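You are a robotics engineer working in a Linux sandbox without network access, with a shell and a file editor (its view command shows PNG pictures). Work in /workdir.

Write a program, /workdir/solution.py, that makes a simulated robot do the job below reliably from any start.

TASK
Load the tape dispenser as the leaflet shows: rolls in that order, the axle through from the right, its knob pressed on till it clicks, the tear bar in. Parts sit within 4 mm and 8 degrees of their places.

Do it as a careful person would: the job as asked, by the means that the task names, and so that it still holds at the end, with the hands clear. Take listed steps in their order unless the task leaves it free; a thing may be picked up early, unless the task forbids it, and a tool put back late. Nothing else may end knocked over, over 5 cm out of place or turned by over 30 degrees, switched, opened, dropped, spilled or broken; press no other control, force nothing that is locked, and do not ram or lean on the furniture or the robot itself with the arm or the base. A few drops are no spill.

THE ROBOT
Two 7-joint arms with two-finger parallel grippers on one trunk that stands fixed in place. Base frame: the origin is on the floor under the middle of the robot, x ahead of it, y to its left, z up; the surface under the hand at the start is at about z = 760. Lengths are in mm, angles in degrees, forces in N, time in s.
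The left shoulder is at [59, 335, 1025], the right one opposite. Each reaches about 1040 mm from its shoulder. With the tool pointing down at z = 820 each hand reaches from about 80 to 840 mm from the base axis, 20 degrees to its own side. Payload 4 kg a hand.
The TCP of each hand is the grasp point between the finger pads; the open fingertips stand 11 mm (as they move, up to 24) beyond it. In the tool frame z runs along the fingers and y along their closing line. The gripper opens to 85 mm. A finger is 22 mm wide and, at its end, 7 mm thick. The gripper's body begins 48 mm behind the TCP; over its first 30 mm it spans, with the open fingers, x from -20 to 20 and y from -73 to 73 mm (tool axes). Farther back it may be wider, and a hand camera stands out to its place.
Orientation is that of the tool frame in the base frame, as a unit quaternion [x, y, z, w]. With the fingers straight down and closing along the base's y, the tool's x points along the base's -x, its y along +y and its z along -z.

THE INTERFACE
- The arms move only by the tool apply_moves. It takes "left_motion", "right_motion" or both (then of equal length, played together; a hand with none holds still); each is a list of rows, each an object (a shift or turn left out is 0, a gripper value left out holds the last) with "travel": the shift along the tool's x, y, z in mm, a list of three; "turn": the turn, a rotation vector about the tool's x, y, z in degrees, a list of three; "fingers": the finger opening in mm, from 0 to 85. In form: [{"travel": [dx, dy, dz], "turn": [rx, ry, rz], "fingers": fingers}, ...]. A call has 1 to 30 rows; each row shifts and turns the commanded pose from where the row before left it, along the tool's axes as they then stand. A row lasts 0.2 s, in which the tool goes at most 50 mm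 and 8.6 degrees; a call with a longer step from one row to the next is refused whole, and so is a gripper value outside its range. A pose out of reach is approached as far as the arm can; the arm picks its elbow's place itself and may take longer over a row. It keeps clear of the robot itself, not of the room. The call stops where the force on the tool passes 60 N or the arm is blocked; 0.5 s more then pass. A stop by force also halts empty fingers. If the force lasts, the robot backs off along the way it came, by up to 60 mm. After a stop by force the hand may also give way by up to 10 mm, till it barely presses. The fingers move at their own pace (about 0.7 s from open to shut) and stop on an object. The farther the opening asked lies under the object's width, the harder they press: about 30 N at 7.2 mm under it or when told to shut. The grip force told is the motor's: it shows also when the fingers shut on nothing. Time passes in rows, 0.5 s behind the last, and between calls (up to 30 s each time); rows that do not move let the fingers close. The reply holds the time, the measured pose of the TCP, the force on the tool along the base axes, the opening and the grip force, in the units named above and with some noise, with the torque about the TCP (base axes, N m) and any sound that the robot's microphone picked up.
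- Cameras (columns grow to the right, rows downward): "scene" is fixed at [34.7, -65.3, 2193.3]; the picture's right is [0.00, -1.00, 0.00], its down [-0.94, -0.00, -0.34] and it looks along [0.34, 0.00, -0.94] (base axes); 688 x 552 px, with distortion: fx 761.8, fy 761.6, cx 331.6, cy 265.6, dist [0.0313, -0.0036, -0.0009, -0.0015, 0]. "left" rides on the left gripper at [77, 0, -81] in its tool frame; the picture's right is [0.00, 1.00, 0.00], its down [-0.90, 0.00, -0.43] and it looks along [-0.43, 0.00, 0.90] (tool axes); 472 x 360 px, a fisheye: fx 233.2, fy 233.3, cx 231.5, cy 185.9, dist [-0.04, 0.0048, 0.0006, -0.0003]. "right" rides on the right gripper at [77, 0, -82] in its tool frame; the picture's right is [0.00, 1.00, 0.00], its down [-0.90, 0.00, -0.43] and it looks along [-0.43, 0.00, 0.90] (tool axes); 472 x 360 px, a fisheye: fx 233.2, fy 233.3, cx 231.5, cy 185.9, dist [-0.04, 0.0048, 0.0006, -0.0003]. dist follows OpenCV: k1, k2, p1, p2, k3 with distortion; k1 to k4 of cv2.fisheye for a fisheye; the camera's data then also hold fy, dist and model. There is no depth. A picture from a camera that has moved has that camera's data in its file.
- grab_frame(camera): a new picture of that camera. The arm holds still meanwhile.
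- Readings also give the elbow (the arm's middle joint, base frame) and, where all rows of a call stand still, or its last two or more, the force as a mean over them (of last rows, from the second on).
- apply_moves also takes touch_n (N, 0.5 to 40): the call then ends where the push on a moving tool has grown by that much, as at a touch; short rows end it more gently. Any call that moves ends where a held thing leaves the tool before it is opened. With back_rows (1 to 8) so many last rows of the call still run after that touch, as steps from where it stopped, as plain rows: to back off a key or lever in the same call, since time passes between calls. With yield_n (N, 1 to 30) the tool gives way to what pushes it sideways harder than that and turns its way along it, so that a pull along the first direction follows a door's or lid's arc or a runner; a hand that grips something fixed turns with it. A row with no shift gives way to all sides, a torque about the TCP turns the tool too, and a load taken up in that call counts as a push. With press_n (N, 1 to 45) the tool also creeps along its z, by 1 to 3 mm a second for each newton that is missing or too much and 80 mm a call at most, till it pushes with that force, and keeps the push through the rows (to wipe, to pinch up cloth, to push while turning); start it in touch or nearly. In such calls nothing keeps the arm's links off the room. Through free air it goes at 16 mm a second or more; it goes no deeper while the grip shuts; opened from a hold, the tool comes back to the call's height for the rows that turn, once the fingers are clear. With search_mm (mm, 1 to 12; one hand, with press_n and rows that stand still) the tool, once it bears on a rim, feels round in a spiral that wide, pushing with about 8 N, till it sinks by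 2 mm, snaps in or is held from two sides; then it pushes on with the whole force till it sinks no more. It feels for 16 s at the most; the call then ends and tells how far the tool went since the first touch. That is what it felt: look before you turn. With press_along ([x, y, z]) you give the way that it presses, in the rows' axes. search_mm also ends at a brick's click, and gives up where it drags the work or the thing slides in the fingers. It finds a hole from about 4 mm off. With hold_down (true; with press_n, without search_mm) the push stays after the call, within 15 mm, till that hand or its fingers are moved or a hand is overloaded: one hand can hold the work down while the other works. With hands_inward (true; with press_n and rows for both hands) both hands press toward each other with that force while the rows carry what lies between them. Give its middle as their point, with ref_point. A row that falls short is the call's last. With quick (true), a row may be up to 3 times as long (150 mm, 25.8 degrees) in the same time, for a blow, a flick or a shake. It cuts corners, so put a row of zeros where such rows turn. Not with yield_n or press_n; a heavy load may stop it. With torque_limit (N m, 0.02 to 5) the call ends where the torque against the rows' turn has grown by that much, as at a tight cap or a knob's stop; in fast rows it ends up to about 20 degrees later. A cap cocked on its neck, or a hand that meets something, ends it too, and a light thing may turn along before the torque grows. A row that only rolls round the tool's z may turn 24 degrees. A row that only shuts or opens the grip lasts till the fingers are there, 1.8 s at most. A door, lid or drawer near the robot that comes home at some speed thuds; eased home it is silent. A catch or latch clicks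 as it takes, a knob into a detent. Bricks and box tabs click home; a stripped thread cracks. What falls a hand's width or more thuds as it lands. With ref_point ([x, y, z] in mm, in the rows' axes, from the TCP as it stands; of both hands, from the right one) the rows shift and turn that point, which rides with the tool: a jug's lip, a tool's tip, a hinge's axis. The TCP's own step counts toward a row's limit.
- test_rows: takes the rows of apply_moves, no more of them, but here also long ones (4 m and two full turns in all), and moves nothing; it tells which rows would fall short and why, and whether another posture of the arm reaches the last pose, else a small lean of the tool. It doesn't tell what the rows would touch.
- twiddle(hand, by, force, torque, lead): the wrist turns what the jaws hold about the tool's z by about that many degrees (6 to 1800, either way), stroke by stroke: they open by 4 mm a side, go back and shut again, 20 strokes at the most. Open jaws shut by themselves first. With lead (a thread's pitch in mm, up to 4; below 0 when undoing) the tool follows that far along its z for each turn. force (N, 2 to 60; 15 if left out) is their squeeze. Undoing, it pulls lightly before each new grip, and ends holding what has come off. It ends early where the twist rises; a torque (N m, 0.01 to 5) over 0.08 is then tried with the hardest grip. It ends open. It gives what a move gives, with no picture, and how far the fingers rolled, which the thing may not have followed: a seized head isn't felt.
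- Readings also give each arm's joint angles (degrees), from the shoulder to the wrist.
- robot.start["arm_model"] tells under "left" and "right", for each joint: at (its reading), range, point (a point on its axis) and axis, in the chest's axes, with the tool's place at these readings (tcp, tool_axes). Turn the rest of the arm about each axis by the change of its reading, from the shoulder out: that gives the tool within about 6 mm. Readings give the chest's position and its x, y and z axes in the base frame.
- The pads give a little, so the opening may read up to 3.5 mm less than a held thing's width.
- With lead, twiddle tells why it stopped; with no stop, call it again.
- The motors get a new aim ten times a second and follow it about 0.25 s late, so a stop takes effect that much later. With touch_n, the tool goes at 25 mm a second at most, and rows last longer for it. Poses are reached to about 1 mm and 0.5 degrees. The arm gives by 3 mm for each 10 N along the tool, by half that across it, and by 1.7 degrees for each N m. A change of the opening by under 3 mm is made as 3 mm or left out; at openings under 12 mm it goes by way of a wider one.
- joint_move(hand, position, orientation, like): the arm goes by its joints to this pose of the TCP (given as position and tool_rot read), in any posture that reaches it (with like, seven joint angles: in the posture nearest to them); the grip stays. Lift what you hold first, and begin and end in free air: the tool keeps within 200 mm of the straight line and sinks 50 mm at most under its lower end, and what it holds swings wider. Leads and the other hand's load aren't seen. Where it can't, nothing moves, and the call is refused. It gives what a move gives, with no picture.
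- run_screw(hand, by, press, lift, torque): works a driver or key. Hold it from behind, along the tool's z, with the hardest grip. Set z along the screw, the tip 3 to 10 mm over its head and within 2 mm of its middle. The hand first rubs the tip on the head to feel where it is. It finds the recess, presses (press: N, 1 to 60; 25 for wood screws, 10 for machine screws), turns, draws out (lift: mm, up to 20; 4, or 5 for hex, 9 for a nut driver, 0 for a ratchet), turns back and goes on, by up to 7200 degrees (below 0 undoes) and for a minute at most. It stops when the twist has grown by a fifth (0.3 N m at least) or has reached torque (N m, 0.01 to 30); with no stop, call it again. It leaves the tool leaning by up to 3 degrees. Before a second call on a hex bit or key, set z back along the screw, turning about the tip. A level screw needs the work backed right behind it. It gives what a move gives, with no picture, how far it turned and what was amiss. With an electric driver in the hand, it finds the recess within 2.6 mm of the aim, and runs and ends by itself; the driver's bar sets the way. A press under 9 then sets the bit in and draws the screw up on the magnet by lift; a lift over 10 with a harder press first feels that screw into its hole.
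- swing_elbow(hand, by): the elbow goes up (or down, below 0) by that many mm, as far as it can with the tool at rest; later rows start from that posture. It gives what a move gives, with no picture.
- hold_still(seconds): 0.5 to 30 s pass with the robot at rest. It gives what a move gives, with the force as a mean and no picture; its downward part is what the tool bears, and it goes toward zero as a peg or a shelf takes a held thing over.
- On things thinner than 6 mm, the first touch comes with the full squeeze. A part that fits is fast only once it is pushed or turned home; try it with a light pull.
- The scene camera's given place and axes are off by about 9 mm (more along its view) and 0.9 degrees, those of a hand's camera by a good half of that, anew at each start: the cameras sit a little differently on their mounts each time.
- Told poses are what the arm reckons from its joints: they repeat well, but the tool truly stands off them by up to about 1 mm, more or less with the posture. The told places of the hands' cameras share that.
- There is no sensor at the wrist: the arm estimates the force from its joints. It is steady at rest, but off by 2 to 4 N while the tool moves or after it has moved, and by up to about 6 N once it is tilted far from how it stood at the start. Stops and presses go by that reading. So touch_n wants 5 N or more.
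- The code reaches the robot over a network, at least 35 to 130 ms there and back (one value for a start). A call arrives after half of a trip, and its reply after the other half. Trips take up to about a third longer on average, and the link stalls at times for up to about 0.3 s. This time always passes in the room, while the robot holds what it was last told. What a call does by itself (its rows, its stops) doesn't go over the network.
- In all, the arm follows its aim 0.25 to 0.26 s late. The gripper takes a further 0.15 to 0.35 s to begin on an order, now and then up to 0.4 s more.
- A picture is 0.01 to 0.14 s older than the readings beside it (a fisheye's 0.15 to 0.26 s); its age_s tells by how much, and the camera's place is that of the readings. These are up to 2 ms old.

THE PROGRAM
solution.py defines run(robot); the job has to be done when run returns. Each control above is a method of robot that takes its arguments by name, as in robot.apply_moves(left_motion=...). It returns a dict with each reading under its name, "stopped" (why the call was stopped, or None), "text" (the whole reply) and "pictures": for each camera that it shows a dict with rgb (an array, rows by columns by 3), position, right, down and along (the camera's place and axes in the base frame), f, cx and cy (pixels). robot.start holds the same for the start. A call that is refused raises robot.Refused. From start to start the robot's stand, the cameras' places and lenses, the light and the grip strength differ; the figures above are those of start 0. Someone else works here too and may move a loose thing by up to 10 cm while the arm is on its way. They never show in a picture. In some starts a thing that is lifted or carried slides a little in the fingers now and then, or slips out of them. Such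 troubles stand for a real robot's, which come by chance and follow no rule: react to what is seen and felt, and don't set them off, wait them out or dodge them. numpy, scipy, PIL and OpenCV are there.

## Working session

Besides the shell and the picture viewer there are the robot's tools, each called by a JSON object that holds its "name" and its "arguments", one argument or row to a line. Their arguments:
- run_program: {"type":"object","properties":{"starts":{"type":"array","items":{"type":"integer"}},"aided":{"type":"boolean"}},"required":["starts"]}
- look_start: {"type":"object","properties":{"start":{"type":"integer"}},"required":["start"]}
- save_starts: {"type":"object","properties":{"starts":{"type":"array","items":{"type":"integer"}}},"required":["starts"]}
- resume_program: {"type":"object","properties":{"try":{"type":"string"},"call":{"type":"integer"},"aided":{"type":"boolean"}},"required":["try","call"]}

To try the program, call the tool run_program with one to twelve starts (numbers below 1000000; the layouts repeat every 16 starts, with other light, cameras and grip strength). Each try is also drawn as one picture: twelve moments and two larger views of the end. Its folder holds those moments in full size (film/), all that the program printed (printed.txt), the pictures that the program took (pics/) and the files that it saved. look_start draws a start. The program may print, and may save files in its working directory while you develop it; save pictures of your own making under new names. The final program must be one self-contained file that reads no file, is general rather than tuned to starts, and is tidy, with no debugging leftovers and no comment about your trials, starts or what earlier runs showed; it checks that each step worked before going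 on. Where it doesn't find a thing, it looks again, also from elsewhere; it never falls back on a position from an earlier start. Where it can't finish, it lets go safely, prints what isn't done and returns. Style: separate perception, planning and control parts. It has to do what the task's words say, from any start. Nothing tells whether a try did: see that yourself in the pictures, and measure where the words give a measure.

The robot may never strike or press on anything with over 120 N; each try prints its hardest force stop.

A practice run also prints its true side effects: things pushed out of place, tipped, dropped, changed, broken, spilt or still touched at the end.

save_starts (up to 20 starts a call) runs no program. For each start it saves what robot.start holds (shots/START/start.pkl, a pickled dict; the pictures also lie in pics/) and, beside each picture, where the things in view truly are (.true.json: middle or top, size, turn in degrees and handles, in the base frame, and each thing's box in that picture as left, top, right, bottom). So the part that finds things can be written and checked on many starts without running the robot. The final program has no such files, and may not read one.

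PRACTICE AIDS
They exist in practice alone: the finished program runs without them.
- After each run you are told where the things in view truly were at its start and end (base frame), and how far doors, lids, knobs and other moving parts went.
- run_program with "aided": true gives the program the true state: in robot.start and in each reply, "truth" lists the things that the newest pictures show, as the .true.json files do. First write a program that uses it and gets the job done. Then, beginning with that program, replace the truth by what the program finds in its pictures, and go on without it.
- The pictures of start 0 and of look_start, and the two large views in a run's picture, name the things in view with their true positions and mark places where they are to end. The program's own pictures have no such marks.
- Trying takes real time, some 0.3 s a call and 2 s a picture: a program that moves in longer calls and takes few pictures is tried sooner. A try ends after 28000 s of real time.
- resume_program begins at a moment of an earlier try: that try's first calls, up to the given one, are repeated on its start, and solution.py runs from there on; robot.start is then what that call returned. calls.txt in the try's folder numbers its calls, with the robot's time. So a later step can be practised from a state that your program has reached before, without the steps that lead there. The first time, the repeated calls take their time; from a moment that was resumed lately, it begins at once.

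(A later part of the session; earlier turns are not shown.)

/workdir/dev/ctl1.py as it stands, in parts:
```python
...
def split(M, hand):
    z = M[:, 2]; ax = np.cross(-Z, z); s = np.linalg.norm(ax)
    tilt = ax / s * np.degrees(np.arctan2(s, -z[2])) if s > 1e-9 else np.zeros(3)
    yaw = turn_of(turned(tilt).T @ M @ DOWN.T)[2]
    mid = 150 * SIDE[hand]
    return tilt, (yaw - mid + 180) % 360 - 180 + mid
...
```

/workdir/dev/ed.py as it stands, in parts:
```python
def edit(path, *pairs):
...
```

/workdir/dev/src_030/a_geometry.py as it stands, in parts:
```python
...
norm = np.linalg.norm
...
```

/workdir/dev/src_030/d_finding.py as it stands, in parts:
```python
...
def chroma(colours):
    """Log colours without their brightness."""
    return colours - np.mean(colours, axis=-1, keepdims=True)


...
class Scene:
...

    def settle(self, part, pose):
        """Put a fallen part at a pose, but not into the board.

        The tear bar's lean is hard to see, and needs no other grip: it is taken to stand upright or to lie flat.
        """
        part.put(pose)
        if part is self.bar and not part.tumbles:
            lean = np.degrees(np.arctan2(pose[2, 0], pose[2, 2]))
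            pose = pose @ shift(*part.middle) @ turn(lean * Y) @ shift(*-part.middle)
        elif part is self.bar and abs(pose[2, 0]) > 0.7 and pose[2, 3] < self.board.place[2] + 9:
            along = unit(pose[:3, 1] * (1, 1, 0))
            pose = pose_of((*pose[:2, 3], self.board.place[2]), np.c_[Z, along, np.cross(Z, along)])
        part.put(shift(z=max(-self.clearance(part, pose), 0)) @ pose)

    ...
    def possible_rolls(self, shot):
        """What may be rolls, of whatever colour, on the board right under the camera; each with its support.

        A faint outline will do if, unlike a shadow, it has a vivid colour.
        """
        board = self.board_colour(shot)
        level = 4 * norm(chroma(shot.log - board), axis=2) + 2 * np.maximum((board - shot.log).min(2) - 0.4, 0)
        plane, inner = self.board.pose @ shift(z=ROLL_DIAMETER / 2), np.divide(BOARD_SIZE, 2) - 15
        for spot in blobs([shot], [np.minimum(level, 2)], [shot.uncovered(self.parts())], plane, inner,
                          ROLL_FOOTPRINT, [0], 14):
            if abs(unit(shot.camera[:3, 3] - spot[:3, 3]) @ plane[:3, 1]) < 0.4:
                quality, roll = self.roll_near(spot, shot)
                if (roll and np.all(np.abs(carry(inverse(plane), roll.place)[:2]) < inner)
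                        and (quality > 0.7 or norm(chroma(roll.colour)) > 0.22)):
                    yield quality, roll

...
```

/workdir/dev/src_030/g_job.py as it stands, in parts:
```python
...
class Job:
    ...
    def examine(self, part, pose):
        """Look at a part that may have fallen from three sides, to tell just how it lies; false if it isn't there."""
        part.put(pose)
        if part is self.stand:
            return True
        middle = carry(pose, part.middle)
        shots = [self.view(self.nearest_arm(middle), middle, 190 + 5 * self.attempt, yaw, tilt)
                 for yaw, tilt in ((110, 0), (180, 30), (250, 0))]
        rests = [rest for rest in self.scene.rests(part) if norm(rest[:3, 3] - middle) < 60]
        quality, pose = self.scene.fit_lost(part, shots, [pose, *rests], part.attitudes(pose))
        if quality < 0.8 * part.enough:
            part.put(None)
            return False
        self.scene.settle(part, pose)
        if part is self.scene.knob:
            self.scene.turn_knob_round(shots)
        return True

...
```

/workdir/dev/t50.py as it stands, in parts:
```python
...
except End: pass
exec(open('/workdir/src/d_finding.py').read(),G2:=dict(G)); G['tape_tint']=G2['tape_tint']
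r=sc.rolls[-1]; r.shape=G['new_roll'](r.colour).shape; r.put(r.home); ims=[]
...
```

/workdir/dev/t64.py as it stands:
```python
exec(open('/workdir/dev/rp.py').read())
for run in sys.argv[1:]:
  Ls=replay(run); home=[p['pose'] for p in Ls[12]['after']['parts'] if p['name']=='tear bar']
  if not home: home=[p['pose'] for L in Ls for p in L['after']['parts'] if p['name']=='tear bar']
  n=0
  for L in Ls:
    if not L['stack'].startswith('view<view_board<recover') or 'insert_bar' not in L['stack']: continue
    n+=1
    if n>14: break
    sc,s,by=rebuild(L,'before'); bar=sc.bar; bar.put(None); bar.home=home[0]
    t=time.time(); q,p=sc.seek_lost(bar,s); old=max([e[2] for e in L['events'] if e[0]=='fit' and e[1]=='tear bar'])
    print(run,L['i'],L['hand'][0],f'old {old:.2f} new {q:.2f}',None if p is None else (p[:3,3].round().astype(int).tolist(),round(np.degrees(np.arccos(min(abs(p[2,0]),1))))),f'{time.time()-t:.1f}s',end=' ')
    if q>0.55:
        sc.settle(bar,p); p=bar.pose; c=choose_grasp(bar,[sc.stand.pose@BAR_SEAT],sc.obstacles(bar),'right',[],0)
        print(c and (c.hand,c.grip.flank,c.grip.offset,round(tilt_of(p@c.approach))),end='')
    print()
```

```bash
cd /workdir && cat > /tmp/e5.py <<'EOF'
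exec(open('/workdir/dev/ed.py').read())
edit('d_finding.py',
('''        A faint outline will do if, unlike a shadow, it has a vivid colour.
''','''        A faint outline will do if, unlike a shadow, it has a light and vivid colour.
'''),
('''                        and (quality > 0.7 or norm(chroma(roll.colour)) > 0.22)):
''','''                        and (quality > 0.7 or norm(chroma(roll.colour)) > 0.22 and roll.colour.max() > -0.85)):
'''))
EOF
python3 /tmp/e5.py && ./build.sh dev; awk 'length>120{print FILENAME": "FNR}' src/*.py; python3 dev/tr.py 031_start62 20 40 | cut -c1-200; for s in 58 59 60 61 63 64 66 67 68; do grep -c . runs/031_start$s/printed.txt; done | xargs
```

```text
2083 solution.py
20 #62 131s r look_at_held<hover<LR | roll3 0.69 [0.4, -0.1, -0.3] | roll3 0.66 [-0.0, 0.4, 0.0, -0.8, -0.0, -1.5] | stand 0.71 [-0.1, -0.7, -0.1] | #64 8  r:d[-0.3, 0.4, -0.4] F[1, 0, 1]
21 #66 135s r astray<confirm<LR | stand 0.73 [-0.2, 0.6, 0.1] | roll3 0.67 [-1.0, -0.5, 0.0]
22 #68 138s r aim_at<pick<fetch<LR | roll6 0.78 [-0.1, -0.1, -1.2] | #70 8  r:d[-0.1, -0.3, 0.6] F[1, -1, 0]
23 #73 147s r look_at_held<hover<LR | roll6 0.68 [0.9, -0.8, 0.6] | roll6 0.68 [-0.0, 1.2, -0.8, -0.4, -0.0, -1.2] | stand 0.66 [-0.2, -0.4, -0.0] | stand 0.66 [-0.2, -0.4, -0.0] | #75 8  r:d[0.1, 0.4
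24 #77 151s r astray<confirm<LR | stand 0.69 [-0.1, -0.2, 0.0] | stand 0.69 [-0.1, -0.2, 0.0] | roll6 0.62 [2.6, 0.2, 0.5]
25 #79 154s r aim_at<pick<fetch<LR | roll7 0.77 [1.8, 1.0, 0.5] | #81 8  r:d[0.5, -0.4, -0.8] F[1, 0, -1]
26 #84 162s r look_at_held<hover<LR | roll7 0.66 [0.8, -7.8, -2.9] | roll7 0.67 [0.0, 1.0, -8.1, -2.8, 0.1, -0.4] | stand 0.55 [0.2, 0.1, -0.2] | stand 0.55 [0.2, 0.1, -0.2] | #86 8  r:d[0.2, -0.3, 0.
27 #88 167s r astray<confirm<LR | stand 0.63 [0.3, -0.1, 0.1] | stand 0.63 [0.3, -0.1, 0.1] | roll7 0.68 [-1.4, -0.9, 0.6]
28 #90 171s r aim_at<pick<fetch<LR | roll1 0.82 [-0.3, 0.7, 0.7] | #92 8  r:d[0.4, 0.2, 0.1] F[2, 0, -1] | #94  stopped in row 4 (right hand): the held thing left the tool; r:d[-95.5, 262.5, 11.8] F[1
29 #97 185s l view_board<recover<pick<fetch<LR | knob 0.80 [-0.3, 1.3, -1.0, 0.0, 0.0, -0.2] | roll0 0.85 [-0.2, 0.7, -0.3, -0.5, 0.0, 0.7] | roll5 0.72 [-0.1, -0.0, -0.7, -1.3, -0.0, 0.2] | roll8 0.5
30 #99 194s l examine<recover<pick<fetch<LR | 
31 #101 198s l examine<recover<pick<fetch<LR | 
32 #103 201s l examine<recover<pick<fetch<LR | roll1 0.73 [-0.2, 1.3, 0.5, 20.1, 0.5, 4.0] | roll1 0.73 [614, 93, 794]
33 #106 211s r aim_at<pick<fetch<LR | roll1 0.79 [-0.0, 0.3, 0.7] | #108 8  r:d[-0.4, 0.8, 0.4] F[1, -1, 1]
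34 #111 219s r look_at_held<hover<LR | roll1 0.60 [-0.1, -0.7, 1.0] | roll1 0.63 [0.0, -0.0, -0.6, 0.1, -0.0, -2.2] | stand 0.59 [-0.6, 0.1, 0.0] | stand 0.59 [-0.6, 0.1, 0.0] | #113 8  r:d[-0.4, -0.1
35 #115 224s r astray<confirm<LR | stand 0.64 [0.6, -0.1, 0.1] | stand 0.64 [0.6, -0.1, 0.1] | roll1 0.64 [-1.3, -0.4, 0.9]
36 #117 228s r aim_at<pick<fetch<LR | roll5 0.79 [0.8, 1.4, 0.5] | #119 8  r:d[-0.0, 0.3, -0.1] F[1, 0, -1]
37 #122 237s r look_at_held<hover<LR | roll5 0.72 [-0.7, -0.7, -0.0] | stand 0.65 [-0.4, -0.6, -0.1] | stand 0.65 [-0.4, -0.6, -0.1] | #124 8  r:d[0.7, 0.2, -0.1] F[1, -1, 1]
38 #126 242s r astray<confirm<LR | stand 0.66 [0.2, 0.4, -0.0] | stand 0.66 [0.2, 0.4, -0.0] | roll5 0.64 [1.8, -1.2, 1.6]
39 #128 245s r view_stand<astray<check_rolls | stand 0.69 [-0.0, -0.1, -0.0] | stand 0.69 [-0.0, -0.1, -0.0] | roll4 0.70 [1.9, -1.1, 0.2] | roll2 0.67 [-0.9, -0.8, -0.6] | roll3 0.62 [-1.3, -0.3, 0.4
1 1 1 1 1 1 1 1 1
```

View /workdir/runs/031_start62/film.png

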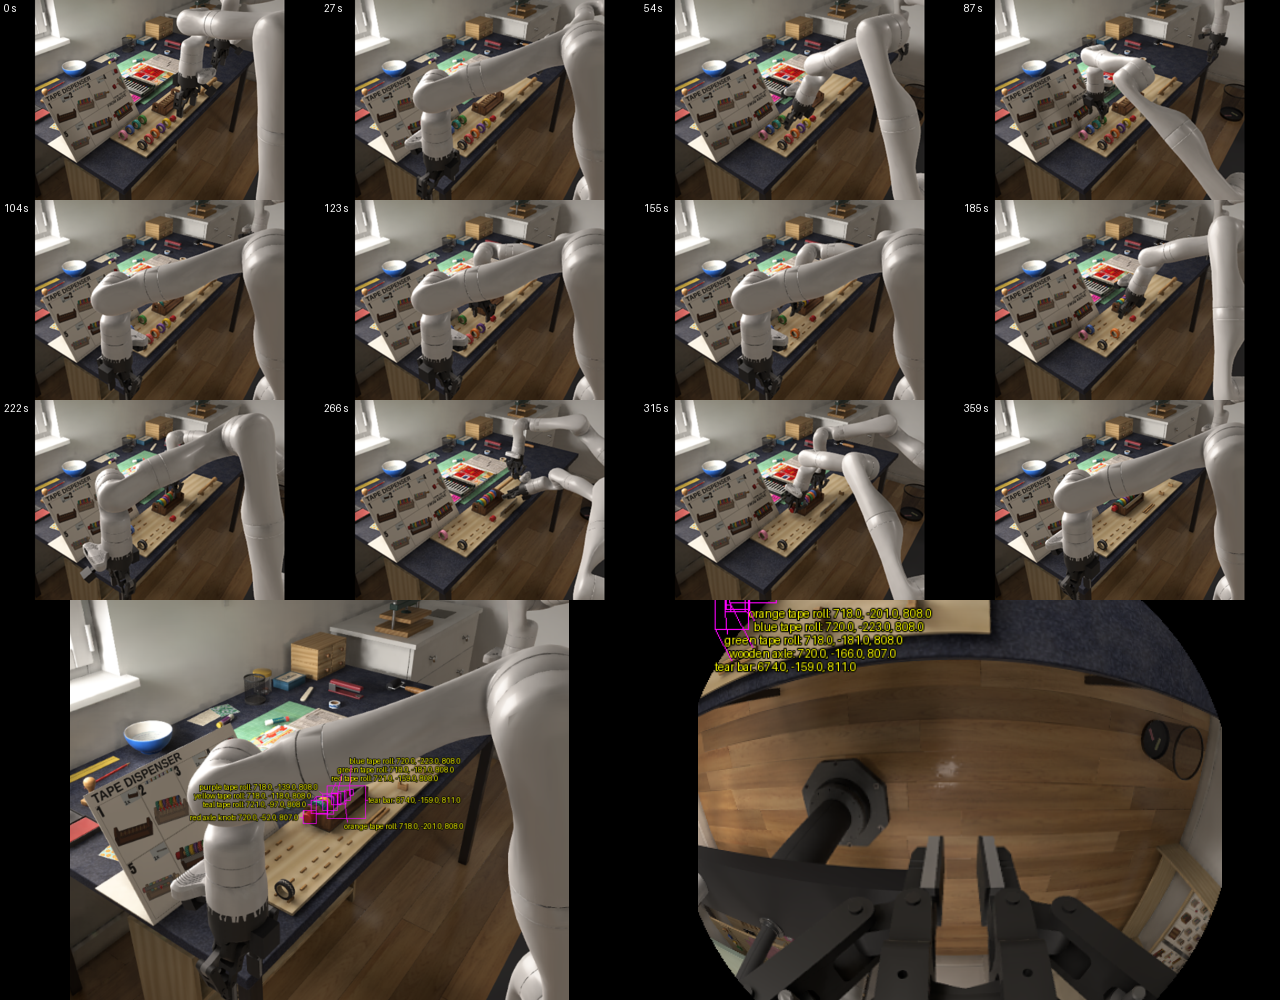

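```bash
cd /workdir && ./build.sh && cat src/a_geometry.py src/c_perception.py; python3 - <<'EOF'
import ast,re,collections
s=open('/workdir/solution.py').read(); t=ast.parse(s)
names=collections.Counter(re.findall(r'[A-Za-z_]\w*',s))
defs=[n.name for n in ast.walk(t) if isinstance(n,(ast.FunctionDef,ast.ClassDef))]+[x.id for n in t.body if isinstance(n,ast.Assign) for tg in n.targets for x in ast.walk(tg) if isinstance(x,ast.Name)]
print('unused',[d for d in defs if names[d]<2 and not d.startswith('__')])
print('long',[i for i,l in enumerate(s.split('\n'),1) if len(l)>120])
print(re.findall(r'.*(?:open\(|pickle|truth|print\().*',s))
EOF
python3 -m pyflakes solution.py 2>&1 | head
```

```text
2052 solution.py
"""Load a tape dispenser: rolls in the leaflet's order, the axle, its knob and the tear bar.

The hand cameras find every part by fitting its outline. Each part is looked at right before it
is picked, again in the fingers before it is put in, and once more after it has been let go.
Lengths are in mm, angles in degrees, forces in N; poses are 4 x 4 matrices in the base frame.
"""
import functools
import itertools
import operator
from collections import namedtuple

import cv2
import numpy as np
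from scipy.optimize import linear_sum_assignment
from scipy.spatial.transform import Rotation


# ----------------------------------------------------------------------------------------------
# Geometry
# ----------------------------------------------------------------------------------------------

X, Y, Z = np.eye(3)
norm = np.linalg.norm
inverse = np.linalg.inv
first = operator.itemgetter(0)


def unit(vectors):
    return vectors / np.maximum(norm(vectors, axis=-1, keepdims=True), 1e-9)


def pose_of(position=(0, 0, 0), axes=np.eye(3)):
    pose = np.eye(4)
    pose[:3, :3], pose[:3, 3] = axes, position
    return pose


def shift(x=0.0, y=0.0, z=0.0):
    return pose_of((x, y, z))


def turn(vector):
    """The pose that turns about a rotation vector."""
    return pose_of(axes=Rotation.from_rotvec(np.radians(vector)).as_matrix())


def twist(step):
    """The pose that shifts by the first three numbers and turns by the last three."""
    return shift(*step[:3]) @ turn(step[3:])


def step_between(start, end):
    """The twist, in the axes of start, that leads to end."""
    change = inverse(start) @ end
    return np.r_[change[:3, 3], np.degrees(Rotation.from_matrix(change[:3, :3]).as_rotvec())]


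def carry(pose, points):
    return np.asarray(points, float) @ pose[:3, :3].T + pose[:3, 3]


def heading(pose):
    """How far a pose's x is turned about the vertical."""
    return np.degrees(np.arctan2(pose[1, 0], pose[0, 0]))


def upright(position, yaw=0.0):
    return shift(*position) @ turn(yaw * Z)


# ----------------------------------------------------------------------------------------------
# Perception: pictures and outline fitting
# ----------------------------------------------------------------------------------------------

class Thing:
    """Something with a shape and a pose. If it rides on a carrier, local is its pose on that."""

    def __init__(self, name, shape, pose=None):
        self.name, self.shape, self.local, self.carrier = name, shape, pose, None

    @property
    def pose(self):
        return self.carrier.pose @ self.local if self.carrier else self.local

    @pose.setter
    def pose(self, pose):
        self.local = inverse(self.carrier.pose) @ pose if self.carrier else pose

    @property
    def place(self):
        return self.pose[:3, 3]

    def put(self, local, carrier=None):
        self.local, self.carrier = local, carrier


def overlap(one, other):
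    """How deep two things reach into each other; below 0 if they are apart."""
    depths = []
    for solid, visitor in ((one, other), (other, one)):
        points = carry(inverse(solid.pose) @ visitor.pose, np.vstack([prism.points for prism in visitor.shape]))
        depths += [prism.depth(points) for prism in solid.shape]
    return max(depths)


def camera_mount(picture, tool):
    """A hand's camera as a thing whose pose is given in the tool frame."""
    axes = np.array([picture['right'], picture['down'], picture['along']], float).T
    return Thing('camera', [], inverse(tool) @ pose_of(picture['position'], Rotation.from_matrix(axes).as_matrix()))


class Shot:
    """A picture of a hand's fisheye camera."""

    def __init__(self, picture, mount, tool, opening):
        self.mount = mount
        self.gripper = Thing('gripper', gripper_shape(opening), tool)
        self.focal = np.array([picture['f'], picture['fy']])
        self.centre = np.array([picture['cx'], picture['cy']])
        self.lens = np.r_[picture['dist'][3::-1], 1.0]
        rgb = picture['rgb'].astype(np.float32)
        self.linear = cv2.GaussianBlur((rgb / 255) ** 2.2, (0, 0), 0.6)
        self.log = np.log(cv2.GaussianBlur(rgb, (0, 0), 0.7) + 10)

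    @property
    def camera(self):
        return self.gripper.pose @ self.mount.pose

    def project(self, points):
        local = carry(inverse(self.camera), points)
        radius = np.hypot(local[..., 0], local[..., 1]) + 1e-9
        angle = np.minimum(np.arctan2(radius, local[..., 2]), 1.8)
        spread = angle * np.polyval(self.lens, angle ** 2) / radius
        return local[..., :2] * spread[..., None] * self.focal + self.centre

    def shows(self, pixels, margin=4):
        """Which pixels lie in the picture and in the lens's circle."""
        size = np.array(self.log.shape[1::-1])
        return (np.all((pixels > margin) & (pixels < size - 1 - margin), axis=-1)
                & (norm(pixels - self.centre, axis=-1) < size[0] / 2 - 4 - margin))

    def overlooks(self, points, steepness):
        """Whether all the points are in the picture, with the sine of the view's slope at least steepness."""
        return self.shows(self.project(points)).all() and unit(self.camera[:3, 3] - points)[:, 2].min() >= steepness

    def surfaces(self, points, things):
        """For each prism of the things, how far before the points the line of sight meets it."""
        eye = self.camera[:3, 3]
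        rays, ranges = unit(points - eye), norm(points - eye, axis=-1)
        for thing in things:
            local_eye, local_rays = carry(inverse(thing.pose), eye), rays @ thing.pose[:3, :3]
            for prism in thing.shape:
                yield thing, prism, ranges - prism.distance(local_eye, local_rays)

    def uncovered(self, things=()):
        """A mask of the pixels that show neither the gripper nor one of the things."""
        rows, columns = np.indices(self.log.shape[:2])
        mask = self.shows(np.stack([columns, rows], axis=-1), 1).astype(np.float32)
        for thing in [self.gripper, *things]:
            for prism in thing.shape:
                pixels = self.project(carry(thing.pose, prism.points)).round().astype(np.int32)
                cv2.fillConvexPoly(mask, cv2.convexHull(pixels), 0)
        return cv2.erode(mask, np.ones((3, 3)), borderValue=0)

    def colours(self, points, things=()):
        """The log colours at those of the points that are in free view."""
        pixels = self.project(points).reshape(1, -1, 2)
        return sample(self.log, pixels)[sample(self.uncovered(things), pixels) > 0.5]


def sample(image, pixels):
    pixels = pixels.astype(np.float32)
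    return cv2.remap(image, pixels[..., 0], pixels[..., 1], cv2.INTER_LINEAR, borderMode=cv2.BORDER_REPLICATE)


class Outline:
    """Points of a thing's outline where a shot should show them."""
    STEP, EDGES = 0.5, 4

    def __init__(self, thing, shot, others=()):
        self.thing, self.shot = thing, shot
        eye = carry(inverse(thing.pose), shot.camera[:3, 3])
        pieces = [(*prism.outline(eye), prism.tint) for prism in thing.shape if prism.tint]
        points, tangents, outward = (np.vstack([piece[i] for piece in pieces]) @ thing.pose[:3, :3].T
                                     for i in range(3))
        points = points + thing.place
        tints = np.vstack([np.tile(piece[3], (len(piece[0]), 1)) for piece in pieces])

        keep = shot.shows(shot.project(points))
        for owner, prism, ahead in shot.surfaces(points + 0.8 * outward, dict.fromkeys([thing, shot.gripper, *others])):
            keep &= ahead < 2
            if owner is thing and prism.tint:
                keep &= np.isinf(ahead) | np.any(tints != prism.tint, axis=1)
        self.points, self.outward, self.tints = points[keep], outward[keep], tints[keep]
        self.pixels = shot.project(self.points)
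        self.across = shot.project(self.points + self.outward) - self.pixels
        self.along = unit(shot.project(self.points + tangents[keep]) - self.pixels)

    def edges(self, span):
        """For each point the best edges within span pixels: their outward offsets and strengths.

        Log colour tells which steps belong to the material; linear colour tells just where they are.
        """
        if not len(self.points):
            return np.zeros((2, 0, self.EDGES))
        steps = np.arange(-span - 3, span + 3.01, self.STEP)
        line = self.pixels[:, None] + steps[:, None] * unit(self.across)[:, None]
        log, linear = (sum(sample(image, line + k * self.along[:, None]) for k in (-1.5, 0, 1.5)) / 3
                       for image in (self.shot.log, self.shot.linear))
        level = np.einsum('nsc,nc->ns', log, self.tints)
        rise = np.maximum(level[:, :-8] - level[:, 8:], 0) * self.shot.shows(line[:, 4:-4], 2)
        if span <= 3:
            level = np.einsum('nsc,nc->ns', linear, self.tints / (linear.mean(1) + 0.002))
        slope = level[:, 1:-3] - level[:, 3:-1] + level[:, :-4] - level[:, 4:]
        before, here, after = slope[:, 1:-3], slope[:, 2:-2], slope[:, 3:-1]
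        peak = (here > before) & (here >= after) & (here > 0)
        bend = np.where(peak, 4 * here - 2 * (before + after), np.inf)
        offsets = steps[4:-4] + self.STEP * (after - before) / bend
        strengths = peak * rise ** 2 / (rise ** 2 + 0.6)
        best = np.argsort(-strengths, axis=1)[:, :self.EDGES]
        return np.array([np.take_along_axis(values, best, 1) for values in (offsets, strengths)])

    def confirmed(self):
        """For each point, from 0 to 1, how well the picture shows an edge right there."""
        return agreement(*self.edges(3), np.zeros(len(self.points)), 1.2).max(1)

    def sensitivity(self, target):
        """How many pixels each point moves outward for each part of a twist of the target."""
        if target is self.thing:
            frame, sign = target.pose, 1
        elif target is self.shot.mount:
            frame, sign = self.shot.camera, -1
        else:
            return np.zeros((len(self.points), 6))
        arms, outward = carry(inverse(frame), self.points), self.outward @ frame[:3, :3]
        return sign * norm(self.across, axis=1)[:, None] * np.hstack([outward, np.radians(np.cross(arms, outward))])


def agreement(offsets, strengths, moved, tolerance):
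    """How well each edge agrees with an outline that has moved by so many pixels."""
    return strengths * np.exp(-0.5 * ((offsets - moved[..., None]) / tolerance) ** 2)


def support(thing, shot, others=()):
    """How much of a thing's outline the picture confirms; small if little of it is in view.

    The ends count as much as the sides, so that a long thing can't slip along itself unnoticed.
    """
    outline = Outline(thing, shot, others)
    confirmed = outline.confirmed()
    ends = np.abs(outline.outward @ thing.pose[:3, 1]) > 0.5
    whole = confirmed.sum() / max(len(confirmed), 1)
    shares = [(confirmed[group].sum() + whole) / (group.sum() + 1) for group in (ends, ~ends)]
    return np.sqrt(np.prod(shares)) * min(len(confirmed) / 24, 1)


def fit(freedom, views, others=(), search=True):
    """Move targets (things or camera mounts) till the outlines lie on the pictures' edges.

    freedom gives for each target how far off it may be, as a twist in its own frame; views are
    pairs of a thing and a shot. With search the whole range is tried first.
    """
    spreads = np.concatenate(list(freedom.values())).astype(float)
    free = spreads > 0
    total = np.zeros(free.sum())
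    passes = [(None, (2.5, 2, 1.5))] * search + [(6, (2.5, 1.8, 1.3)), (3, (1.2, 0.8, 0.8))]
    for span, tolerances in passes:
        outlines = [Outline(thing, shot, others) for thing, shot in views]
        effect = np.vstack([np.hstack([outline.sensitivity(target) for target in freedom]) for outline in outlines])
        effect = effect[:, free] * spreads[free]
        if len(effect) < 6:
            return
        reach = span or np.clip(np.ceil(np.percentile(np.abs(effect).sum(1), 75)), 7, 40)
        offsets, strengths = np.concatenate([outline.edges(reach) for outline in outlines], axis=1)
        guesses = np.zeros((1, len(total))) if span else best_guesses(effect, offsets, strengths)
        change = settle(guesses, effect, offsets, strengths, tolerances, total)
        total += change
        steps = np.zeros(len(spreads))
        steps[free] = change * spreads[free]
        for target, step in zip(freedom, steps.reshape(-1, 6)):
            target.pose = target.pose @ twist(step)


def best_guesses(effect, offsets, strengths):
    guesses = np.random.default_rng(0).uniform(-1, 1, (1500, effect.shape[1]))
    guesses[0] = 0
    some = slice(None, None, len(effect) // 120 + 1)
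    scores = agreement(offsets[some], strengths[some], guesses @ effect[some].T, 2.5).max(2).sum(1)
    return guesses[np.argsort(-scores)[:12]]


def settle(guesses, effect, offsets, strengths, tolerances, total):
    """Robust least squares from each guess, in units of the spreads; gives the best result."""
    for tolerance in np.repeat(tolerances, 3):
        votes = agreement(offsets, strengths, guesses @ effect.T, tolerance)
        weights = votes.max(2)
        aims = np.sum(votes * offsets, axis=2) / (votes.sum(2) + 1e-9)
        stiffness = (effect.T * weights[:, None]) @ effect + 2 * np.eye(len(total))
        guesses = np.linalg.solve(stiffness, ((weights * aims) @ effect - 2 * total)[..., None])[..., 0]
    return guesses[agreement(offsets, strengths, guesses @ effect.T, tolerances[-1]).max(2).sum(1).argmax()]

unused []
long []
["                print(f'{name}: {setback}')", "        print('Not done: ' + ', '.join(name for name, _ in steps) if steps else 'The dispenser is loaded.')"]
python3.13: No module named pyflakes
```

```bash
cd /workdir && sed -i 's/    def settle(self, part, pose):/    def lay(self, part, pose):/' src/d_finding.py && sed -i 's/self.scene.settle(part, pose)/self.scene.lay(part, pose)/' src/g_job.py && sed -i 's/sc.settle(/sc.lay(/' dev/t64.py && ./build.sh && grep -n "settle\|\.lay(\|def lay" solution.py; timeout 300 python3 dev/dry.py 2>&1 | grep -o "The dispenser is loaded\|Not done.*\|Error.*" | sort | uniq -c; cp -r src dev/src_032; md5sum solution.py; tail -4 solution.py
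```

```text
2052 solution.py
473:        change = settle(guesses, effect, offsets, strengths, tolerances, total)
489:def settle(guesses, effect, offsets, strengths, tolerances, total):
829:    def lay(self, part, pose):
1647:        self.scene.lay(part, pose)
      4 The dispenser is loaded
420388805311147014c07f9c8b9e6e89  solution.py


def run(robot):
    Job(robot).run()
```

{"name": "run_program", "arguments": {
  "starts": [46,69,70,71,72,73,74,75,76,77,78,79]
}}

```text
start 46: the program ran to its end; ended at 325 s after 171 calls; force stops 0; side effects: none; picture: runs/032_start46/film.png
truly, at the start (base frame, mm): teal tape roll middle [723.0, 94.0, 794.0], turned 0.0 degrees; yellow tape roll middle [613.0, -2.0, 794.0], turned 0.0 degrees; purple tape roll middle [613.0, 46.0, 794.0], turned 0.0 degrees; red tape roll middle [614.0, 142.0, 794.0], turned 0.0 degrees; green tape roll middle [723.0, 46.0, 794.0], turned 0.0 degrees; orange tape roll middle [613.0, 94.0, 794.0], turned 0.0 degrees; blue tape roll middle [724.0, 142.0, 794.0], turned 0.0 degrees; wooden axle middle [613.0, -441.0, 796.0], turned 0.0 degrees; tear bar middle [600.0, -200.0, 783.0], turned -90.0 degrees; red axle knob middle [614.0, -60.0, 785.0], turned 180.0 degrees; black tape roll middle [614.0, 190.0, 794.0], turned 0.0 degrees; tape project board middle [675.0, -180.0, 776.0], turned -90.0 degrees; tape stand middle [707.0, -160.0, 799.0], turned -90.0 degrees; pink tape roll middle [724.0, 190.0, 794.0], turned 0.0 degrees
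truly, at the end (base frame, mm): teal tape roll middle [720.0, -97.0, 808.0], turned 0.0 degrees; yellow tape roll middle [719.0, -117.0, 807.0], turned 0.0 degrees; purple tape roll middle [719.0, -139.0, 808.0], turned -1.0 degrees; red tape roll middle [722.0, -161.0, 808.0], turned 179.0 degrees; green tape roll middle [718.0, -181.0, 808.0], turned 179.0 degrees; orange tape roll middle [719.0, -202.0, 808.0], turned 0.0 degrees; blue tape roll middle [720.0, -223.0, 808.0], turned 179.0 degrees; wooden axle middle [720.0, -166.0, 807.0], turned 180.0 degrees; tear bar middle [675.0, -159.0, 811.0], turned -90.0 degrees; red axle knob middle [721.0, -52.0, 807.0], turned 180.0 degrees; black tape roll middle [614.0, 190.0, 794.0], turned 0.0 degrees
The dispenser is loaded.

start 69: the program ran to its end; ended at 328 s after 175 calls; force stops 0; side effects: none; picture: runs/032_start69/film.png
truly, at the start (base frame, mm): teal tape roll middle [723.0, 94.0, 794.0], turned 0.0 degrees; yellow tape roll middle [613.0, -2.0, 794.0], turned 0.0 degrees; purple tape roll middle [613.0, 46.0, 794.0], turned 0.0 degrees; red tape roll middle [613.0, 142.0, 794.0], turned 0.0 degrees; green tape roll middle [723.0, 46.0, 794.0], turned 0.0 degrees; orange tape roll middle [613.0, 94.0, 794.0], turned 0.0 degrees; blue tape roll middle [723.0, 142.0, 794.0], turned 0.0 degrees; wooden axle middle [613.0, -440.0, 796.0], turned 0.0 degrees; tear bar middle [600.0, -200.0, 783.0], turned -90.0 degrees; red axle knob middle [614.0, -60.0, 785.0], turned 180.0 degrees; black tape roll middle [613.0, 190.0, 794.0], turned 0.0 degrees; tape project board middle [675.0, -180.0, 776.0], turned -90.0 degrees; tape stand middle [707.0, -160.0, 799.0], turned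 -90.0 degrees; pink tape roll middle [723.0, 190.0, 794.0], turned 0.0 degrees; tape dispenser leaflet middle [882.0, 200.0, 893.0], turned -90.0 degrees
truly, at the end (base frame, mm): teal tape roll middle [721.0, -97.0, 808.0], turned 1.0 degrees; yellow tape roll middle [720.0, -117.0, 808.0], turned 0.0 degrees; purple tape roll middle [719.0, -138.0, 807.0], turned 0.0 degrees; red tape roll middle [722.0, -159.0, 807.0], turned -180.0 degrees; green tape roll middle [720.0, -180.0, 808.0], turned -180.0 degrees; orange tape roll middle [721.0, -201.0, 808.0], turned -180.0 degrees; blue tape roll middle [723.0, -222.0, 807.0], turned -180.0 degrees; wooden axle middle [721.0, -165.0, 807.0], turned -180.0 degrees; tear bar middle [675.0, -159.0, 811.0], turned -89.0 degrees; red axle knob middle [720.0, -51.0, 807.0], turned -180.0 degrees; black tape roll middle [614.0, 190.0, 794.0], turned 0.0 degrees
The dispenser is loaded.

start 70: the program ran to its end; ended at 310 s after 169 calls; force stops 0; side effects: none; picture: runs/032_start70/film.png
truly, at the start (base frame, mm): teal tape roll middle [624.0, 144.0, 794.0], turned 0.0 degrees; yellow tape roll middle [513.0, 48.0, 794.0], turned 0.0 degrees; purple tape roll middle [513.0, 96.0, 794.0], turned 0.0 degrees; red tape roll middle [514.0, 192.0, 794.0], turned 0.0 degrees; green tape roll middle [623.0, 96.0, 794.0], turned 0.0 degrees; orange tape roll middle [514.0, 144.0, 794.0], turned 0.0 degrees; blue tape roll middle [624.0, 192.0, 794.0], turned 0.0 degrees; wooden axle middle [513.0, -391.0, 796.0], turned 0.0 degrees; tear bar middle [500.0, -150.0, 783.0], turned -90.0 degrees; red axle knob middle [514.0, -10.0, 785.0], turned 180.0 degrees; black tape roll middle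 [514.0, 240.0, 794.0], turned 0.0 degrees; tape stand middle [607.0, -110.0, 799.0], turned -90.0 degrees; tape project board middle [575.0, -130.0, 776.0], turned -90.0 degrees; pink tape roll middle [624.0, 240.0, 794.0], turned 0.0 degrees; cap of the green marker middle [776.0, -191.0, 790.0], turned -179.0 degrees; tape dispenser leaflet middle [782.0, 250.0, 893.0], turned -90.0 degrees
truly, at the end (base frame, mm): teal tape roll middle [621.0, -47.0, 808.0], turned 0.0 degrees; yellow tape roll middle [619.0, -68.0, 808.0], turned 0.0 degrees; purple tape roll middle [620.0, -88.0, 808.0], turned 0.0 degrees; red tape roll middle [621.0, -110.0, 808.0], turned 0.0 degrees; green tape roll middle [622.0, -131.0, 808.0], turned 0.0 degrees; orange tape roll middle [620.0, -151.0, 808.0], turned 180.0 degrees; blue tape roll middle [618.0, -172.0, 808.0], turned 180.0 degrees; wooden axle middle [620.0, -116.0, 807.0], turned 0.0 degrees; tear bar middle [574.0, -109.0, 811.0], turned -90.0 degrees; red axle knob middle [621.0, -2.0, 807.0], turned 180.0 degrees; black tape roll middle [514.0, 240.0, 794.0], turned 0.0 degrees; pink tape roll middle [624.0, 240.0, 794.0], turned 0.0 degrees
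The dispenser is loaded.

start 71: the program ran to its end; ended at 338 s after 190 calls; force stops 0; side effects: none; picture: runs/032_start71/film.png
truly, at the start (base frame, mm): teal tape roll middle [574.0, 194.0, 794.0], turned 0.0 degrees; yellow tape roll middle [463.0, 98.0, 794.0], turned 0.0 degrees; purple tape roll middle [464.0, 146.0, 794.0], turned 0.0 degrees; red tape roll middle [464.0, 242.0, 794.0], turned 0.0 degrees; green tape roll middle [574.0, 146.0, 794.0], turned 0.0 degrees; orange tape roll middle [464.0, 194.0, 794.0], turned 0.0 degrees; blue tape roll middle [574.0, 242.0, 794.0], turned 0.0 degrees; wooden axle middle [463.0, -340.0, 796.0], turned 0.0 degrees; tear bar middle [450.0, -100.0, 783.0], turned -90.0 degrees; red axle knob middle [464.0, 40.0, 785.0], turned 180.0 degrees; black tape roll middle [464.0, 290.0, 794.0], turned 0.0 degrees; pink tape roll middle [574.0, 290.0, 794.0], turned 0.0 degrees; tape dispenser leaflet middle [732.0, 300.0, 893.0], turned -90.0 degrees; tape stand middle [557.0, -60.0, 799.0], turned -90.0 degrees; tape project board middle [525.0, -80.0, 776.0], turned -90.0 degrees; green marker middle [725.0, -90.0, 789.0], turned -179.0 degrees
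truly, at the end (base frame, mm): teal tape roll middle [569.0, 3.0, 808.0], turned 0.0 degrees; yellow tape roll middle [569.0, -18.0, 807.0], turned 0.0 degrees; purple tape roll middle [568.0, -38.0, 808.0], turned 0.0 degrees; red tape roll middle [568.0, -60.0, 807.0], turned 0.0 degrees; green tape roll middle [568.0, -81.0, 808.0], turned -1.0 degrees; orange tape roll middle [569.0, -101.0, 808.0], turned 0.0 degrees; blue tape roll middle [570.0, -122.0, 808.0], turned 0.0 degrees; wooden axle middle [570.0, -66.0, 807.0], turned 0.0 degrees; tear bar middle [524.0, -59.0, 811.0], turned -90.0 degrees; red axle knob middle [571.0, 48.0, 807.0], turned 180.0 degrees; black tape roll middle [464.0, 290.0, 794.0], turned 0.0 degrees; pink tape roll middle [574.0, 290.0, 794.0], turned 0.0 degrees; tape dispenser leaflet middle [732.0, 300.0, 893.0], turned -90.0 degrees; striped paper tape middle [795.0, -627.0, 767.0], turned -90.0 degrees
the knob: stopped in row 9 (left hand): the held thing left the tool; the commanded pose is now the measured one
The dispenser is loaded.

start 72: the program ran to its end; ended at 306 s after 171 calls; force stops 0; side effects: none; picture: runs/032_start72/film.png
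truly, at the start (base frame, mm): teal tape roll middle [723.0, 44.0, 794.0], turned 0.0 degrees; yellow tape roll middle [613.0, -52.0, 794.0], turned 0.0 degrees; purple tape roll middle [613.0, -4.0, 794.0], turned 0.0 degrees; red tape roll middle [613.0, 92.0, 794.0], turned 0.0 degrees; green tape roll middle [723.0, -4.0, 794.0], turned 0.0 degrees; orange tape roll middle [613.0, 44.0, 794.0], turned 0.0 degrees; blue tape roll middle [723.0, 92.0, 794.0], turned 0.0 degrees; wooden axle middle [613.0, -491.0, 796.0], turned 0.0 degrees; tear bar middle [600.0, -250.0, 783.0], turned -90.0 degrees; red axle knob middle [614.0, -110.0, 785.0], turned 180.0 degrees; black tape roll middle [614.0, 140.0, 794.0], turned 0.0 degrees; pink tape roll middle [724.0, 140.0, 794.0], turned 0.0 degrees; tape project board middle [675.0, -230.0, 776.0], turned -90.0 degrees; tape stand middle [707.0, -210.0, 799.0], turned -90.0 degrees
truly, at the end (base frame, mm): teal tape roll middle [719.0, -145.0, 808.0], turned -179.0 degrees; yellow tape roll middle [717.0, -167.0, 808.0], turned 1.0 degrees; purple tape roll middle [717.0, -187.0, 808.0], turned 1.0 degrees; red tape roll middle [720.0, -209.0, 808.0], turned -179.0 degrees; green tape roll middle [720.0, -229.0, 808.0], turned -179.0 degrees; orange tape roll middle [719.0, -251.0, 808.0], turned 1.0 degrees; blue tape roll middle [719.0, -271.0, 808.0], turned -179.0 degrees; wooden axle middle [719.0, -215.0, 807.0], turned 1.0 degrees; tear bar middle [673.0, -209.0, 811.0], turned -89.0 degrees; red axle knob middle [717.0, -101.0, 807.0], turned -179.0 degrees
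The dispenser is loaded.

start 73: the program ran to its end; ended at 323 s after 180 calls; force stops 0; side effects: none; picture: runs/032_start73/film.png
truly, at the start (base frame, mm): teal tape roll middle [623.0, 94.0, 794.0], turned 0.0 degrees; yellow tape roll middle [513.0, -2.0, 794.0], turned 0.0 degrees; purple tape roll middle [513.0, 46.0, 794.0], turned 0.0 degrees; red tape roll middle [513.0, 142.0, 794.0], turned 0.0 degrees; green tape roll middle [623.0, 46.0, 794.0], turned 0.0 degrees; orange tape roll middle [513.0, 94.0, 794.0], turned 0.0 degrees; blue tape roll middle [623.0, 142.0, 794.0], turned 0.0 degrees; wooden axle middle [513.0, -440.0, 796.0], turned 0.0 degrees; tear bar middle [500.0, -200.0, 783.0], turned -90.0 degrees; red axle knob middle [514.0, -60.0, 785.0], turned 180.0 degrees; black tape roll middle [513.0, 190.0, 794.0], turned 0.0 degrees; tape stand middle [607.0, -160.0, 799.0], turned -90.0 degrees; tape project board middle [575.0, -180.0, 776.0], turned -90.0 degrees; pink tape roll middle [623.0, 190.0, 794.0], turned 0.0 degrees; tape dispenser leaflet middle [782.0, 200.0, 893.0], turned -90.0 degrees; green marker middle [775.0, -190.0, 789.0], turned -179.0 degrees
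truly, at the end (base frame, mm): teal tape roll middle [620.0, -96.0, 808.0], turned 0.0 degrees; yellow tape roll middle [619.0, -118.0, 808.0], turned 1.0 degrees; purple tape roll middle [618.0, -138.0, 807.0], turned 0.0 degrees; red tape roll middle [619.0, -159.0, 807.0], turned 0.0 degrees; green tape roll middle [619.0, -180.0, 808.0], turned 0.0 degrees; orange tape roll middle [619.0, -201.0, 808.0], turned 0.0 degrees; blue tape roll middle [621.0, -223.0, 808.0], turned -180.0 degrees; wooden axle middle [620.0, -165.0, 807.0], turned 0.0 degrees; tear bar middle [574.0, -159.0, 811.0], turned -90.0 degrees; red axle knob middle [620.0, -52.0, 807.0], turned -180.0 degrees; black tape roll middle [514.0, 190.0, 794.0], turned 0.0 degrees
The dispenser is loaded.

start 74: the program ran to its end; ended at 321 s after 169 calls; force stops 0; side effects: none; picture: runs/032_start74/film.png
truly, at the start (base frame, mm): teal tape roll middle [724.0, 194.0, 794.0], turned 0.0 degrees; yellow tape roll middle [613.0, 98.0, 794.0], turned 0.0 degrees; purple tape roll middle [614.0, 146.0, 794.0], turned 0.0 degrees; red tape roll middle [614.0, 242.0, 794.0], turned 0.0 degrees; green tape roll middle [724.0, 146.0, 794.0], turned 0.0 degrees; orange tape roll middle [614.0, 194.0, 794.0], turned 0.0 degrees; blue tape roll middle [724.0, 242.0, 794.0], turned 0.0 degrees; wooden axle middle [613.0, -341.0, 796.0], turned 0.0 degrees; tear bar middle [600.0, -100.0, 783.0], turned -90.0 degrees; red axle knob middle [614.0, 40.0, 785.0], turned 180.0 degrees; black tape roll middle [614.0, 290.0, 794.0], turned 0.0 degrees; pink tape roll middle [724.0, 290.0, 794.0], turned 0.0 degrees; tape project board middle [675.0, -80.0, 776.0], turned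 -90.0 degrees; tape stand middle [707.0, -60.0, 799.0], turned -90.0 degrees
truly, at the end (base frame, mm): teal tape roll middle [722.0, 2.0, 808.0], turned 0.0 degrees; yellow tape roll middle [721.0, -18.0, 808.0], turned 0.0 degrees; purple tape roll middle [721.0, -39.0, 808.0], turned 0.0 degrees; red tape roll middle [719.0, -60.0, 808.0], turned 0.0 degrees; green tape roll middle [722.0, -81.0, 808.0], turned 0.0 degrees; orange tape roll middle [721.0, -102.0, 808.0], turned 0.0 degrees; blue tape roll middle [722.0, -123.0, 808.0], turned 0.0 degrees; wooden axle middle [720.0, -66.0, 807.0], turned 180.0 degrees; tear bar middle [675.0, -60.0, 811.0], turned -90.0 degrees; red axle knob middle [721.0, 48.0, 807.0], turned 180.0 degrees; black tape roll middle [614.0, 290.0, 794.0], turned 0.0 degrees; pink tape roll middle [724.0, 290.0, 794.0], turned 0.0 degrees
The dispenser is loaded.

start 75: the program ran to its end; ended at 312 s after 171 calls; force stops 0; side effects: none; picture: runs/032_start75/film.png
truly, at the start (base frame, mm): teal tape roll middle [723.0, 94.0, 794.0], turned 0.0 degrees; yellow tape roll middle [613.0, -2.0, 794.0], turned 0.0 degrees; purple tape roll middle [613.0, 46.0, 794.0], turned 0.0 degrees; red tape roll middle [613.0, 142.0, 794.0], turned 0.0 degrees; green tape roll middle [723.0, 46.0, 794.0], turned 0.0 degrees; orange tape roll middle [613.0, 94.0, 794.0], turned 0.0 degrees; blue tape roll middle [723.0, 142.0, 794.0], turned 0.0 degrees; wooden axle middle [613.0, -440.0, 796.0], turned 0.0 degrees; tear bar middle [600.0, -200.0, 783.0], turned -90.0 degrees; red axle knob middle [614.0, -60.0, 785.0], turned 180.0 degrees; black tape roll middle [613.0, 190.0, 794.0], turned 0.0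 degrees; tape project board middle [675.0, -180.0, 776.0], turned -90.0 degrees; tape stand middle [707.0, -160.0, 799.0], turned -90.0 degrees; pink tape roll middle [723.0, 190.0, 794.0], turned 0.0 degrees
truly, at the end (base frame, mm): teal tape roll middle [722.0, -96.0, 807.0], turned 0.0 degrees; yellow tape roll middle [720.0, -117.0, 808.0], turned -1.0 degrees; purple tape roll middle [719.0, -137.0, 807.0], turned 0.0 degrees; red tape roll middle [722.0, -159.0, 808.0], turned 180.0 degrees; green tape roll middle [721.0, -180.0, 808.0], turned -180.0 degrees; orange tape roll middle [718.0, -201.0, 808.0], turned 0.0 degrees; blue tape roll middle [721.0, -222.0, 808.0], turned 180.0 degrees; wooden axle middle [720.0, -166.0, 807.0], turned 0.0 degrees; tear bar middle [675.0, -158.0, 811.0], turned -90.0 degrees; red axle knob middle [721.0, -52.0, 807.0], turned 180.0 degrees; black tape roll middle [613.0, 190.0, 794.0], turned 0.0 degrees
The dispenser is loaded.

start 76: the program ran to its end; ended at 305 s after 170 calls; force stops 0; side effects: none; picture: runs/032_start76/film.png
truly, at the start (base frame, mm): teal tape roll middle [623.0, 94.0, 794.0], turned 0.0 degrees; yellow tape roll middle [513.0, -2.0, 794.0], turned 0.0 degrees; purple tape roll middle [513.0, 46.0, 794.0], turned 0.0 degrees; red tape roll middle [513.0, 142.0, 794.0], turned 0.0 degrees; green tape roll middle [623.0, 46.0, 794.0], turned 0.0 degrees; orange tape roll middle [513.0, 94.0, 794.0], turned 0.0 degrees; blue tape roll middle [623.0, 142.0, 794.0], turned 0.0 degrees; wooden axle middle [513.0, -440.0, 796.0], turned 0.0 degrees; tear bar middle [500.0, -200.0, 783.0], turned -90.0 degrees; red axle knob middle [514.0, -60.0, 785.0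], turned 180.0 degrees; black tape roll middle [513.0, 190.0, 794.0], turned 0.0 degrees; pink tape roll middle [623.0, 190.0, 794.0], turned 0.0 degrees; tape project board middle [575.0, -180.0, 776.0], turned -90.0 degrees; tape stand middle [607.0, -160.0, 799.0], turned -90.0 degrees; tape dispenser leaflet middle [782.0, 200.0, 893.0], turned -90.0 degrees; cap of the green marker middle [776.0, -241.0, 790.0], turned -179.0 degrees
truly, at the end (base frame, mm): teal tape roll middle [621.0, -96.0, 808.0], turned 0.0 degrees; yellow tape roll middle [621.0, -118.0, 808.0], turned 0.0 degrees; purple tape roll middle [619.0, -138.0, 807.0], turned -1.0 degrees; red tape roll middle [619.0, -159.0, 808.0], turned -1.0 degrees; green tape roll middle [622.0, -180.0, 808.0], turned 179.0 degrees; orange tape roll middle [622.0, -202.0, 808.0], turned 179.0 degrees; blue tape roll middle [621.0, -223.0, 807.0], turned 179.0 degrees; wooden axle middle [621.0, -166.0, 807.0], turned -1.0 degrees; tear bar middle [575.0, -158.0, 811.0], turned -91.0 degrees; red axle knob middle [622.0, -52.0, 807.0], turned 179.0 degrees; black tape roll middle [513.0, 190.0, 794.0], turned 0.0 degrees
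The dispenser is loaded.

start 77: the program ran to its end; ended at 306 s after 170 calls; force stops 0; side effects: none; picture: runs/032_start77/film.png
truly, at the start (base frame, mm): teal tape roll middle [724.0, 194.0, 794.0], turned 0.0 degrees; yellow tape roll middle [613.0, 98.0, 794.0], turned 0.0 degrees; purple tape roll middle [614.0, 146.0, 794.0], turned 0.0 degrees; red tape roll middle [614.0, 242.0, 794.0], turned 0.0 degrees; green tape roll middle [724.0, 146.0, 794.0], turned 0.0 degrees; orange tape roll middle [614.0, 194.0, 794.0], turned 0.0 degrees; blue tape roll middle [724.0, 242.0, 794.0], turned 0.0 degrees; wooden axle middle [613.0, -341.0, 796.0], turned 0.0 degrees; tear bar middle [600.0, -100.0, 783.0], turned -90.0 degrees; red axle knob middle [614.0, 40.0, 785.0], turned 180.0 degrees; black tape roll middle [614.0, 290.0, 794.0], turned 0.0 degrees; pink tape roll middle [724.0, 290.0, 794.0], turned 0.0 degrees; tape project board middle [675.0, -80.0, 776.0], turned -90.0 degrees; tape stand middle [707.0, -60.0, 799.0], turned -90.0 degrees
truly, at the end (base frame, mm): teal tape roll middle [721.0, 4.0, 808.0], turned 1.0 degrees; yellow tape roll middle [721.0, -17.0, 808.0], turned 0.0 degrees; purple tape roll middle [721.0, -37.0, 808.0], turned 0.0 degrees; red tape roll middle [722.0, -58.0, 808.0], turned 0.0 degrees; green tape roll middle [722.0, -79.0, 808.0], turned 0.0 degrees; orange tape roll middle [722.0, -100.0, 808.0], turned 0.0 degrees; blue tape roll middle [719.0, -122.0, 808.0], turned 0.0 degrees; wooden axle middle [721.0, -64.0, 807.0], turned -180.0 degrees; tear bar middle [675.0, -58.0, 811.0], turned -90.0 degrees; red axle knob middle [721.0, 49.0, 807.0], turned -180.0 degrees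; black tape roll middle [614.0, 290.0, 794.0], turned 0.0 degrees; pink tape roll middle [724.0, 290.0, 794.0], turned 0.0 degrees
The dispenser is loaded.

start 78: the program ran to its end; ended at 313 s after 174 calls; force stops 0; side effects: none; picture: runs/032_start78/film.png
truly, at the start (base frame, mm): teal tape roll middle [723.0, 94.0, 794.0], turned 0.0 degrees; yellow tape roll middle [613.0, -2.0, 794.0], turned 0.0 degrees; purple tape roll middle [613.0, 46.0, 794.0], turned 0.0 degrees; red tape roll middle [613.0, 142.0, 794.0], turned 0.0 degrees; green tape roll middle [723.0, 46.0, 794.0], turned 0.0 degrees; orange tape roll middle [613.0, 94.0, 794.0], turned 0.0 degrees; blue tape roll middle [723.0, 142.0, 794.0], turned 0.0 degrees; wooden axle middle [613.0, -440.0, 796.0], turned 0.0 degrees; tear bar middle [600.0, -200.0, 783.0], turned -90.0 degrees; red axle knob middle [614.0, -60.0, 785.0], turned 180.0 degrees; black tape roll middle [613.0, 190.0, 794.0], turned 0.0 degrees; tape project board middle [675.0, -180.0, 776.0], turned -90.0 degrees; tape stand middle [707.0, -160.0, 799.0], turned -90.0 degrees; pink tape roll middle [723.0, 190.0, 794.0], turned 0.0 degrees
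truly, at the end (base frame, mm): teal tape roll middle [722.0, -97.0, 807.0], turned 0.0 degrees; yellow tape roll middle [719.0, -118.0, 807.0], turned 0.0 degrees; purple tape roll middle [718.0, -137.0, 808.0], turned 0.0 degrees; red tape roll middle [722.0, -159.0, 808.0], turned 180.0 degrees; green tape roll middle [720.0, -179.0, 808.0], turned 180.0 degrees; orange tape roll middle [721.0, -201.0, 808.0], turned 180.0 degrees; blue tape roll middle [722.0, -222.0, 808.0], turned 180.0 degrees; wooden axle middle [720.0, -165.0, 807.0], turned 0.0 degrees; tear bar middle [675.0, -159.0, 811.0], turned -90.0 degrees; red axle knob middle [720.0, -51.0, 807.0], turned 180.0 degrees; black tape roll middle [613.0, 190.0, 794.0], turned 0.0 degrees
The dispenser is loaded.

start 79: the program ran to its end; ended at 311 s after 172 calls; force stops 0; side effects: none; picture: runs/032_start79/film.png
truly, at the start (base frame, mm): teal tape roll middle [723.0, 94.0, 794.0], turned 0.0 degrees; yellow tape roll middle [613.0, -2.0, 794.0], turned 0.0 degrees; purple tape roll middle [613.0, 46.0, 794.0], turned 0.0 degrees; red tape roll middle [614.0, 142.0, 794.0], turned 0.0 degrees; green tape roll middle [723.0, 46.0, 794.0], turned 0.0 degrees; orange tape roll middle [613.0, 94.0, 794.0], turned 0.0 degrees; blue tape roll middle [724.0, 142.0, 794.0], turned 0.0 degrees; wooden axle middle [613.0, -441.0, 796.0], turned 0.0 degrees; tear bar middle [600.0, -200.0, 783.0], turned -90.0 degrees; red axle knob middle [614.0, -60.0, 785.0], turned 180.0 degrees; black tape roll middle [614.0, 190.0, 794.0], turned 0.0 degrees; tape project board middle [675.0, -180.0, 776.0], turned -90.0 degrees; pink tape roll middle [724.0, 190.0, 794.0],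 turned 0.0 degrees; tape stand middle [707.0, -160.0, 799.0], turned -90.0 degrees; tape dispenser leaflet middle [882.0, 200.0, 893.0], turned -90.0 degrees; green marker middle [875.0, -190.0, 789.0], turned -179.0 degrees
truly, at the end (base frame, mm): teal tape roll middle [721.0, -98.0, 808.0], turned 0.0 degrees; yellow tape roll middle [721.0, -118.0, 808.0], turned 0.0 degrees; purple tape roll middle [720.0, -140.0, 808.0], turned 0.0 degrees; red tape roll middle [722.0, -159.0, 808.0], turned -180.0 degrees; green tape roll middle [721.0, -180.0, 808.0], turned -180.0 degrees; orange tape roll middle [721.0, -202.0, 808.0], turned -180.0 degrees; blue tape roll middle [721.0, -222.0, 808.0], turned -180.0 degrees; wooden axle middle [720.0, -166.0, 807.0], turned 0.0 degrees; tear bar middle [674.0, -159.0, 811.0], turned -89.0 degrees; red axle knob middle [719.0, -52.0, 807.0], turned -180.0 degrees; black tape roll middle [614.0, 190.0, 794.0], turned 0.0 degrees
The dispenser is loaded.
```

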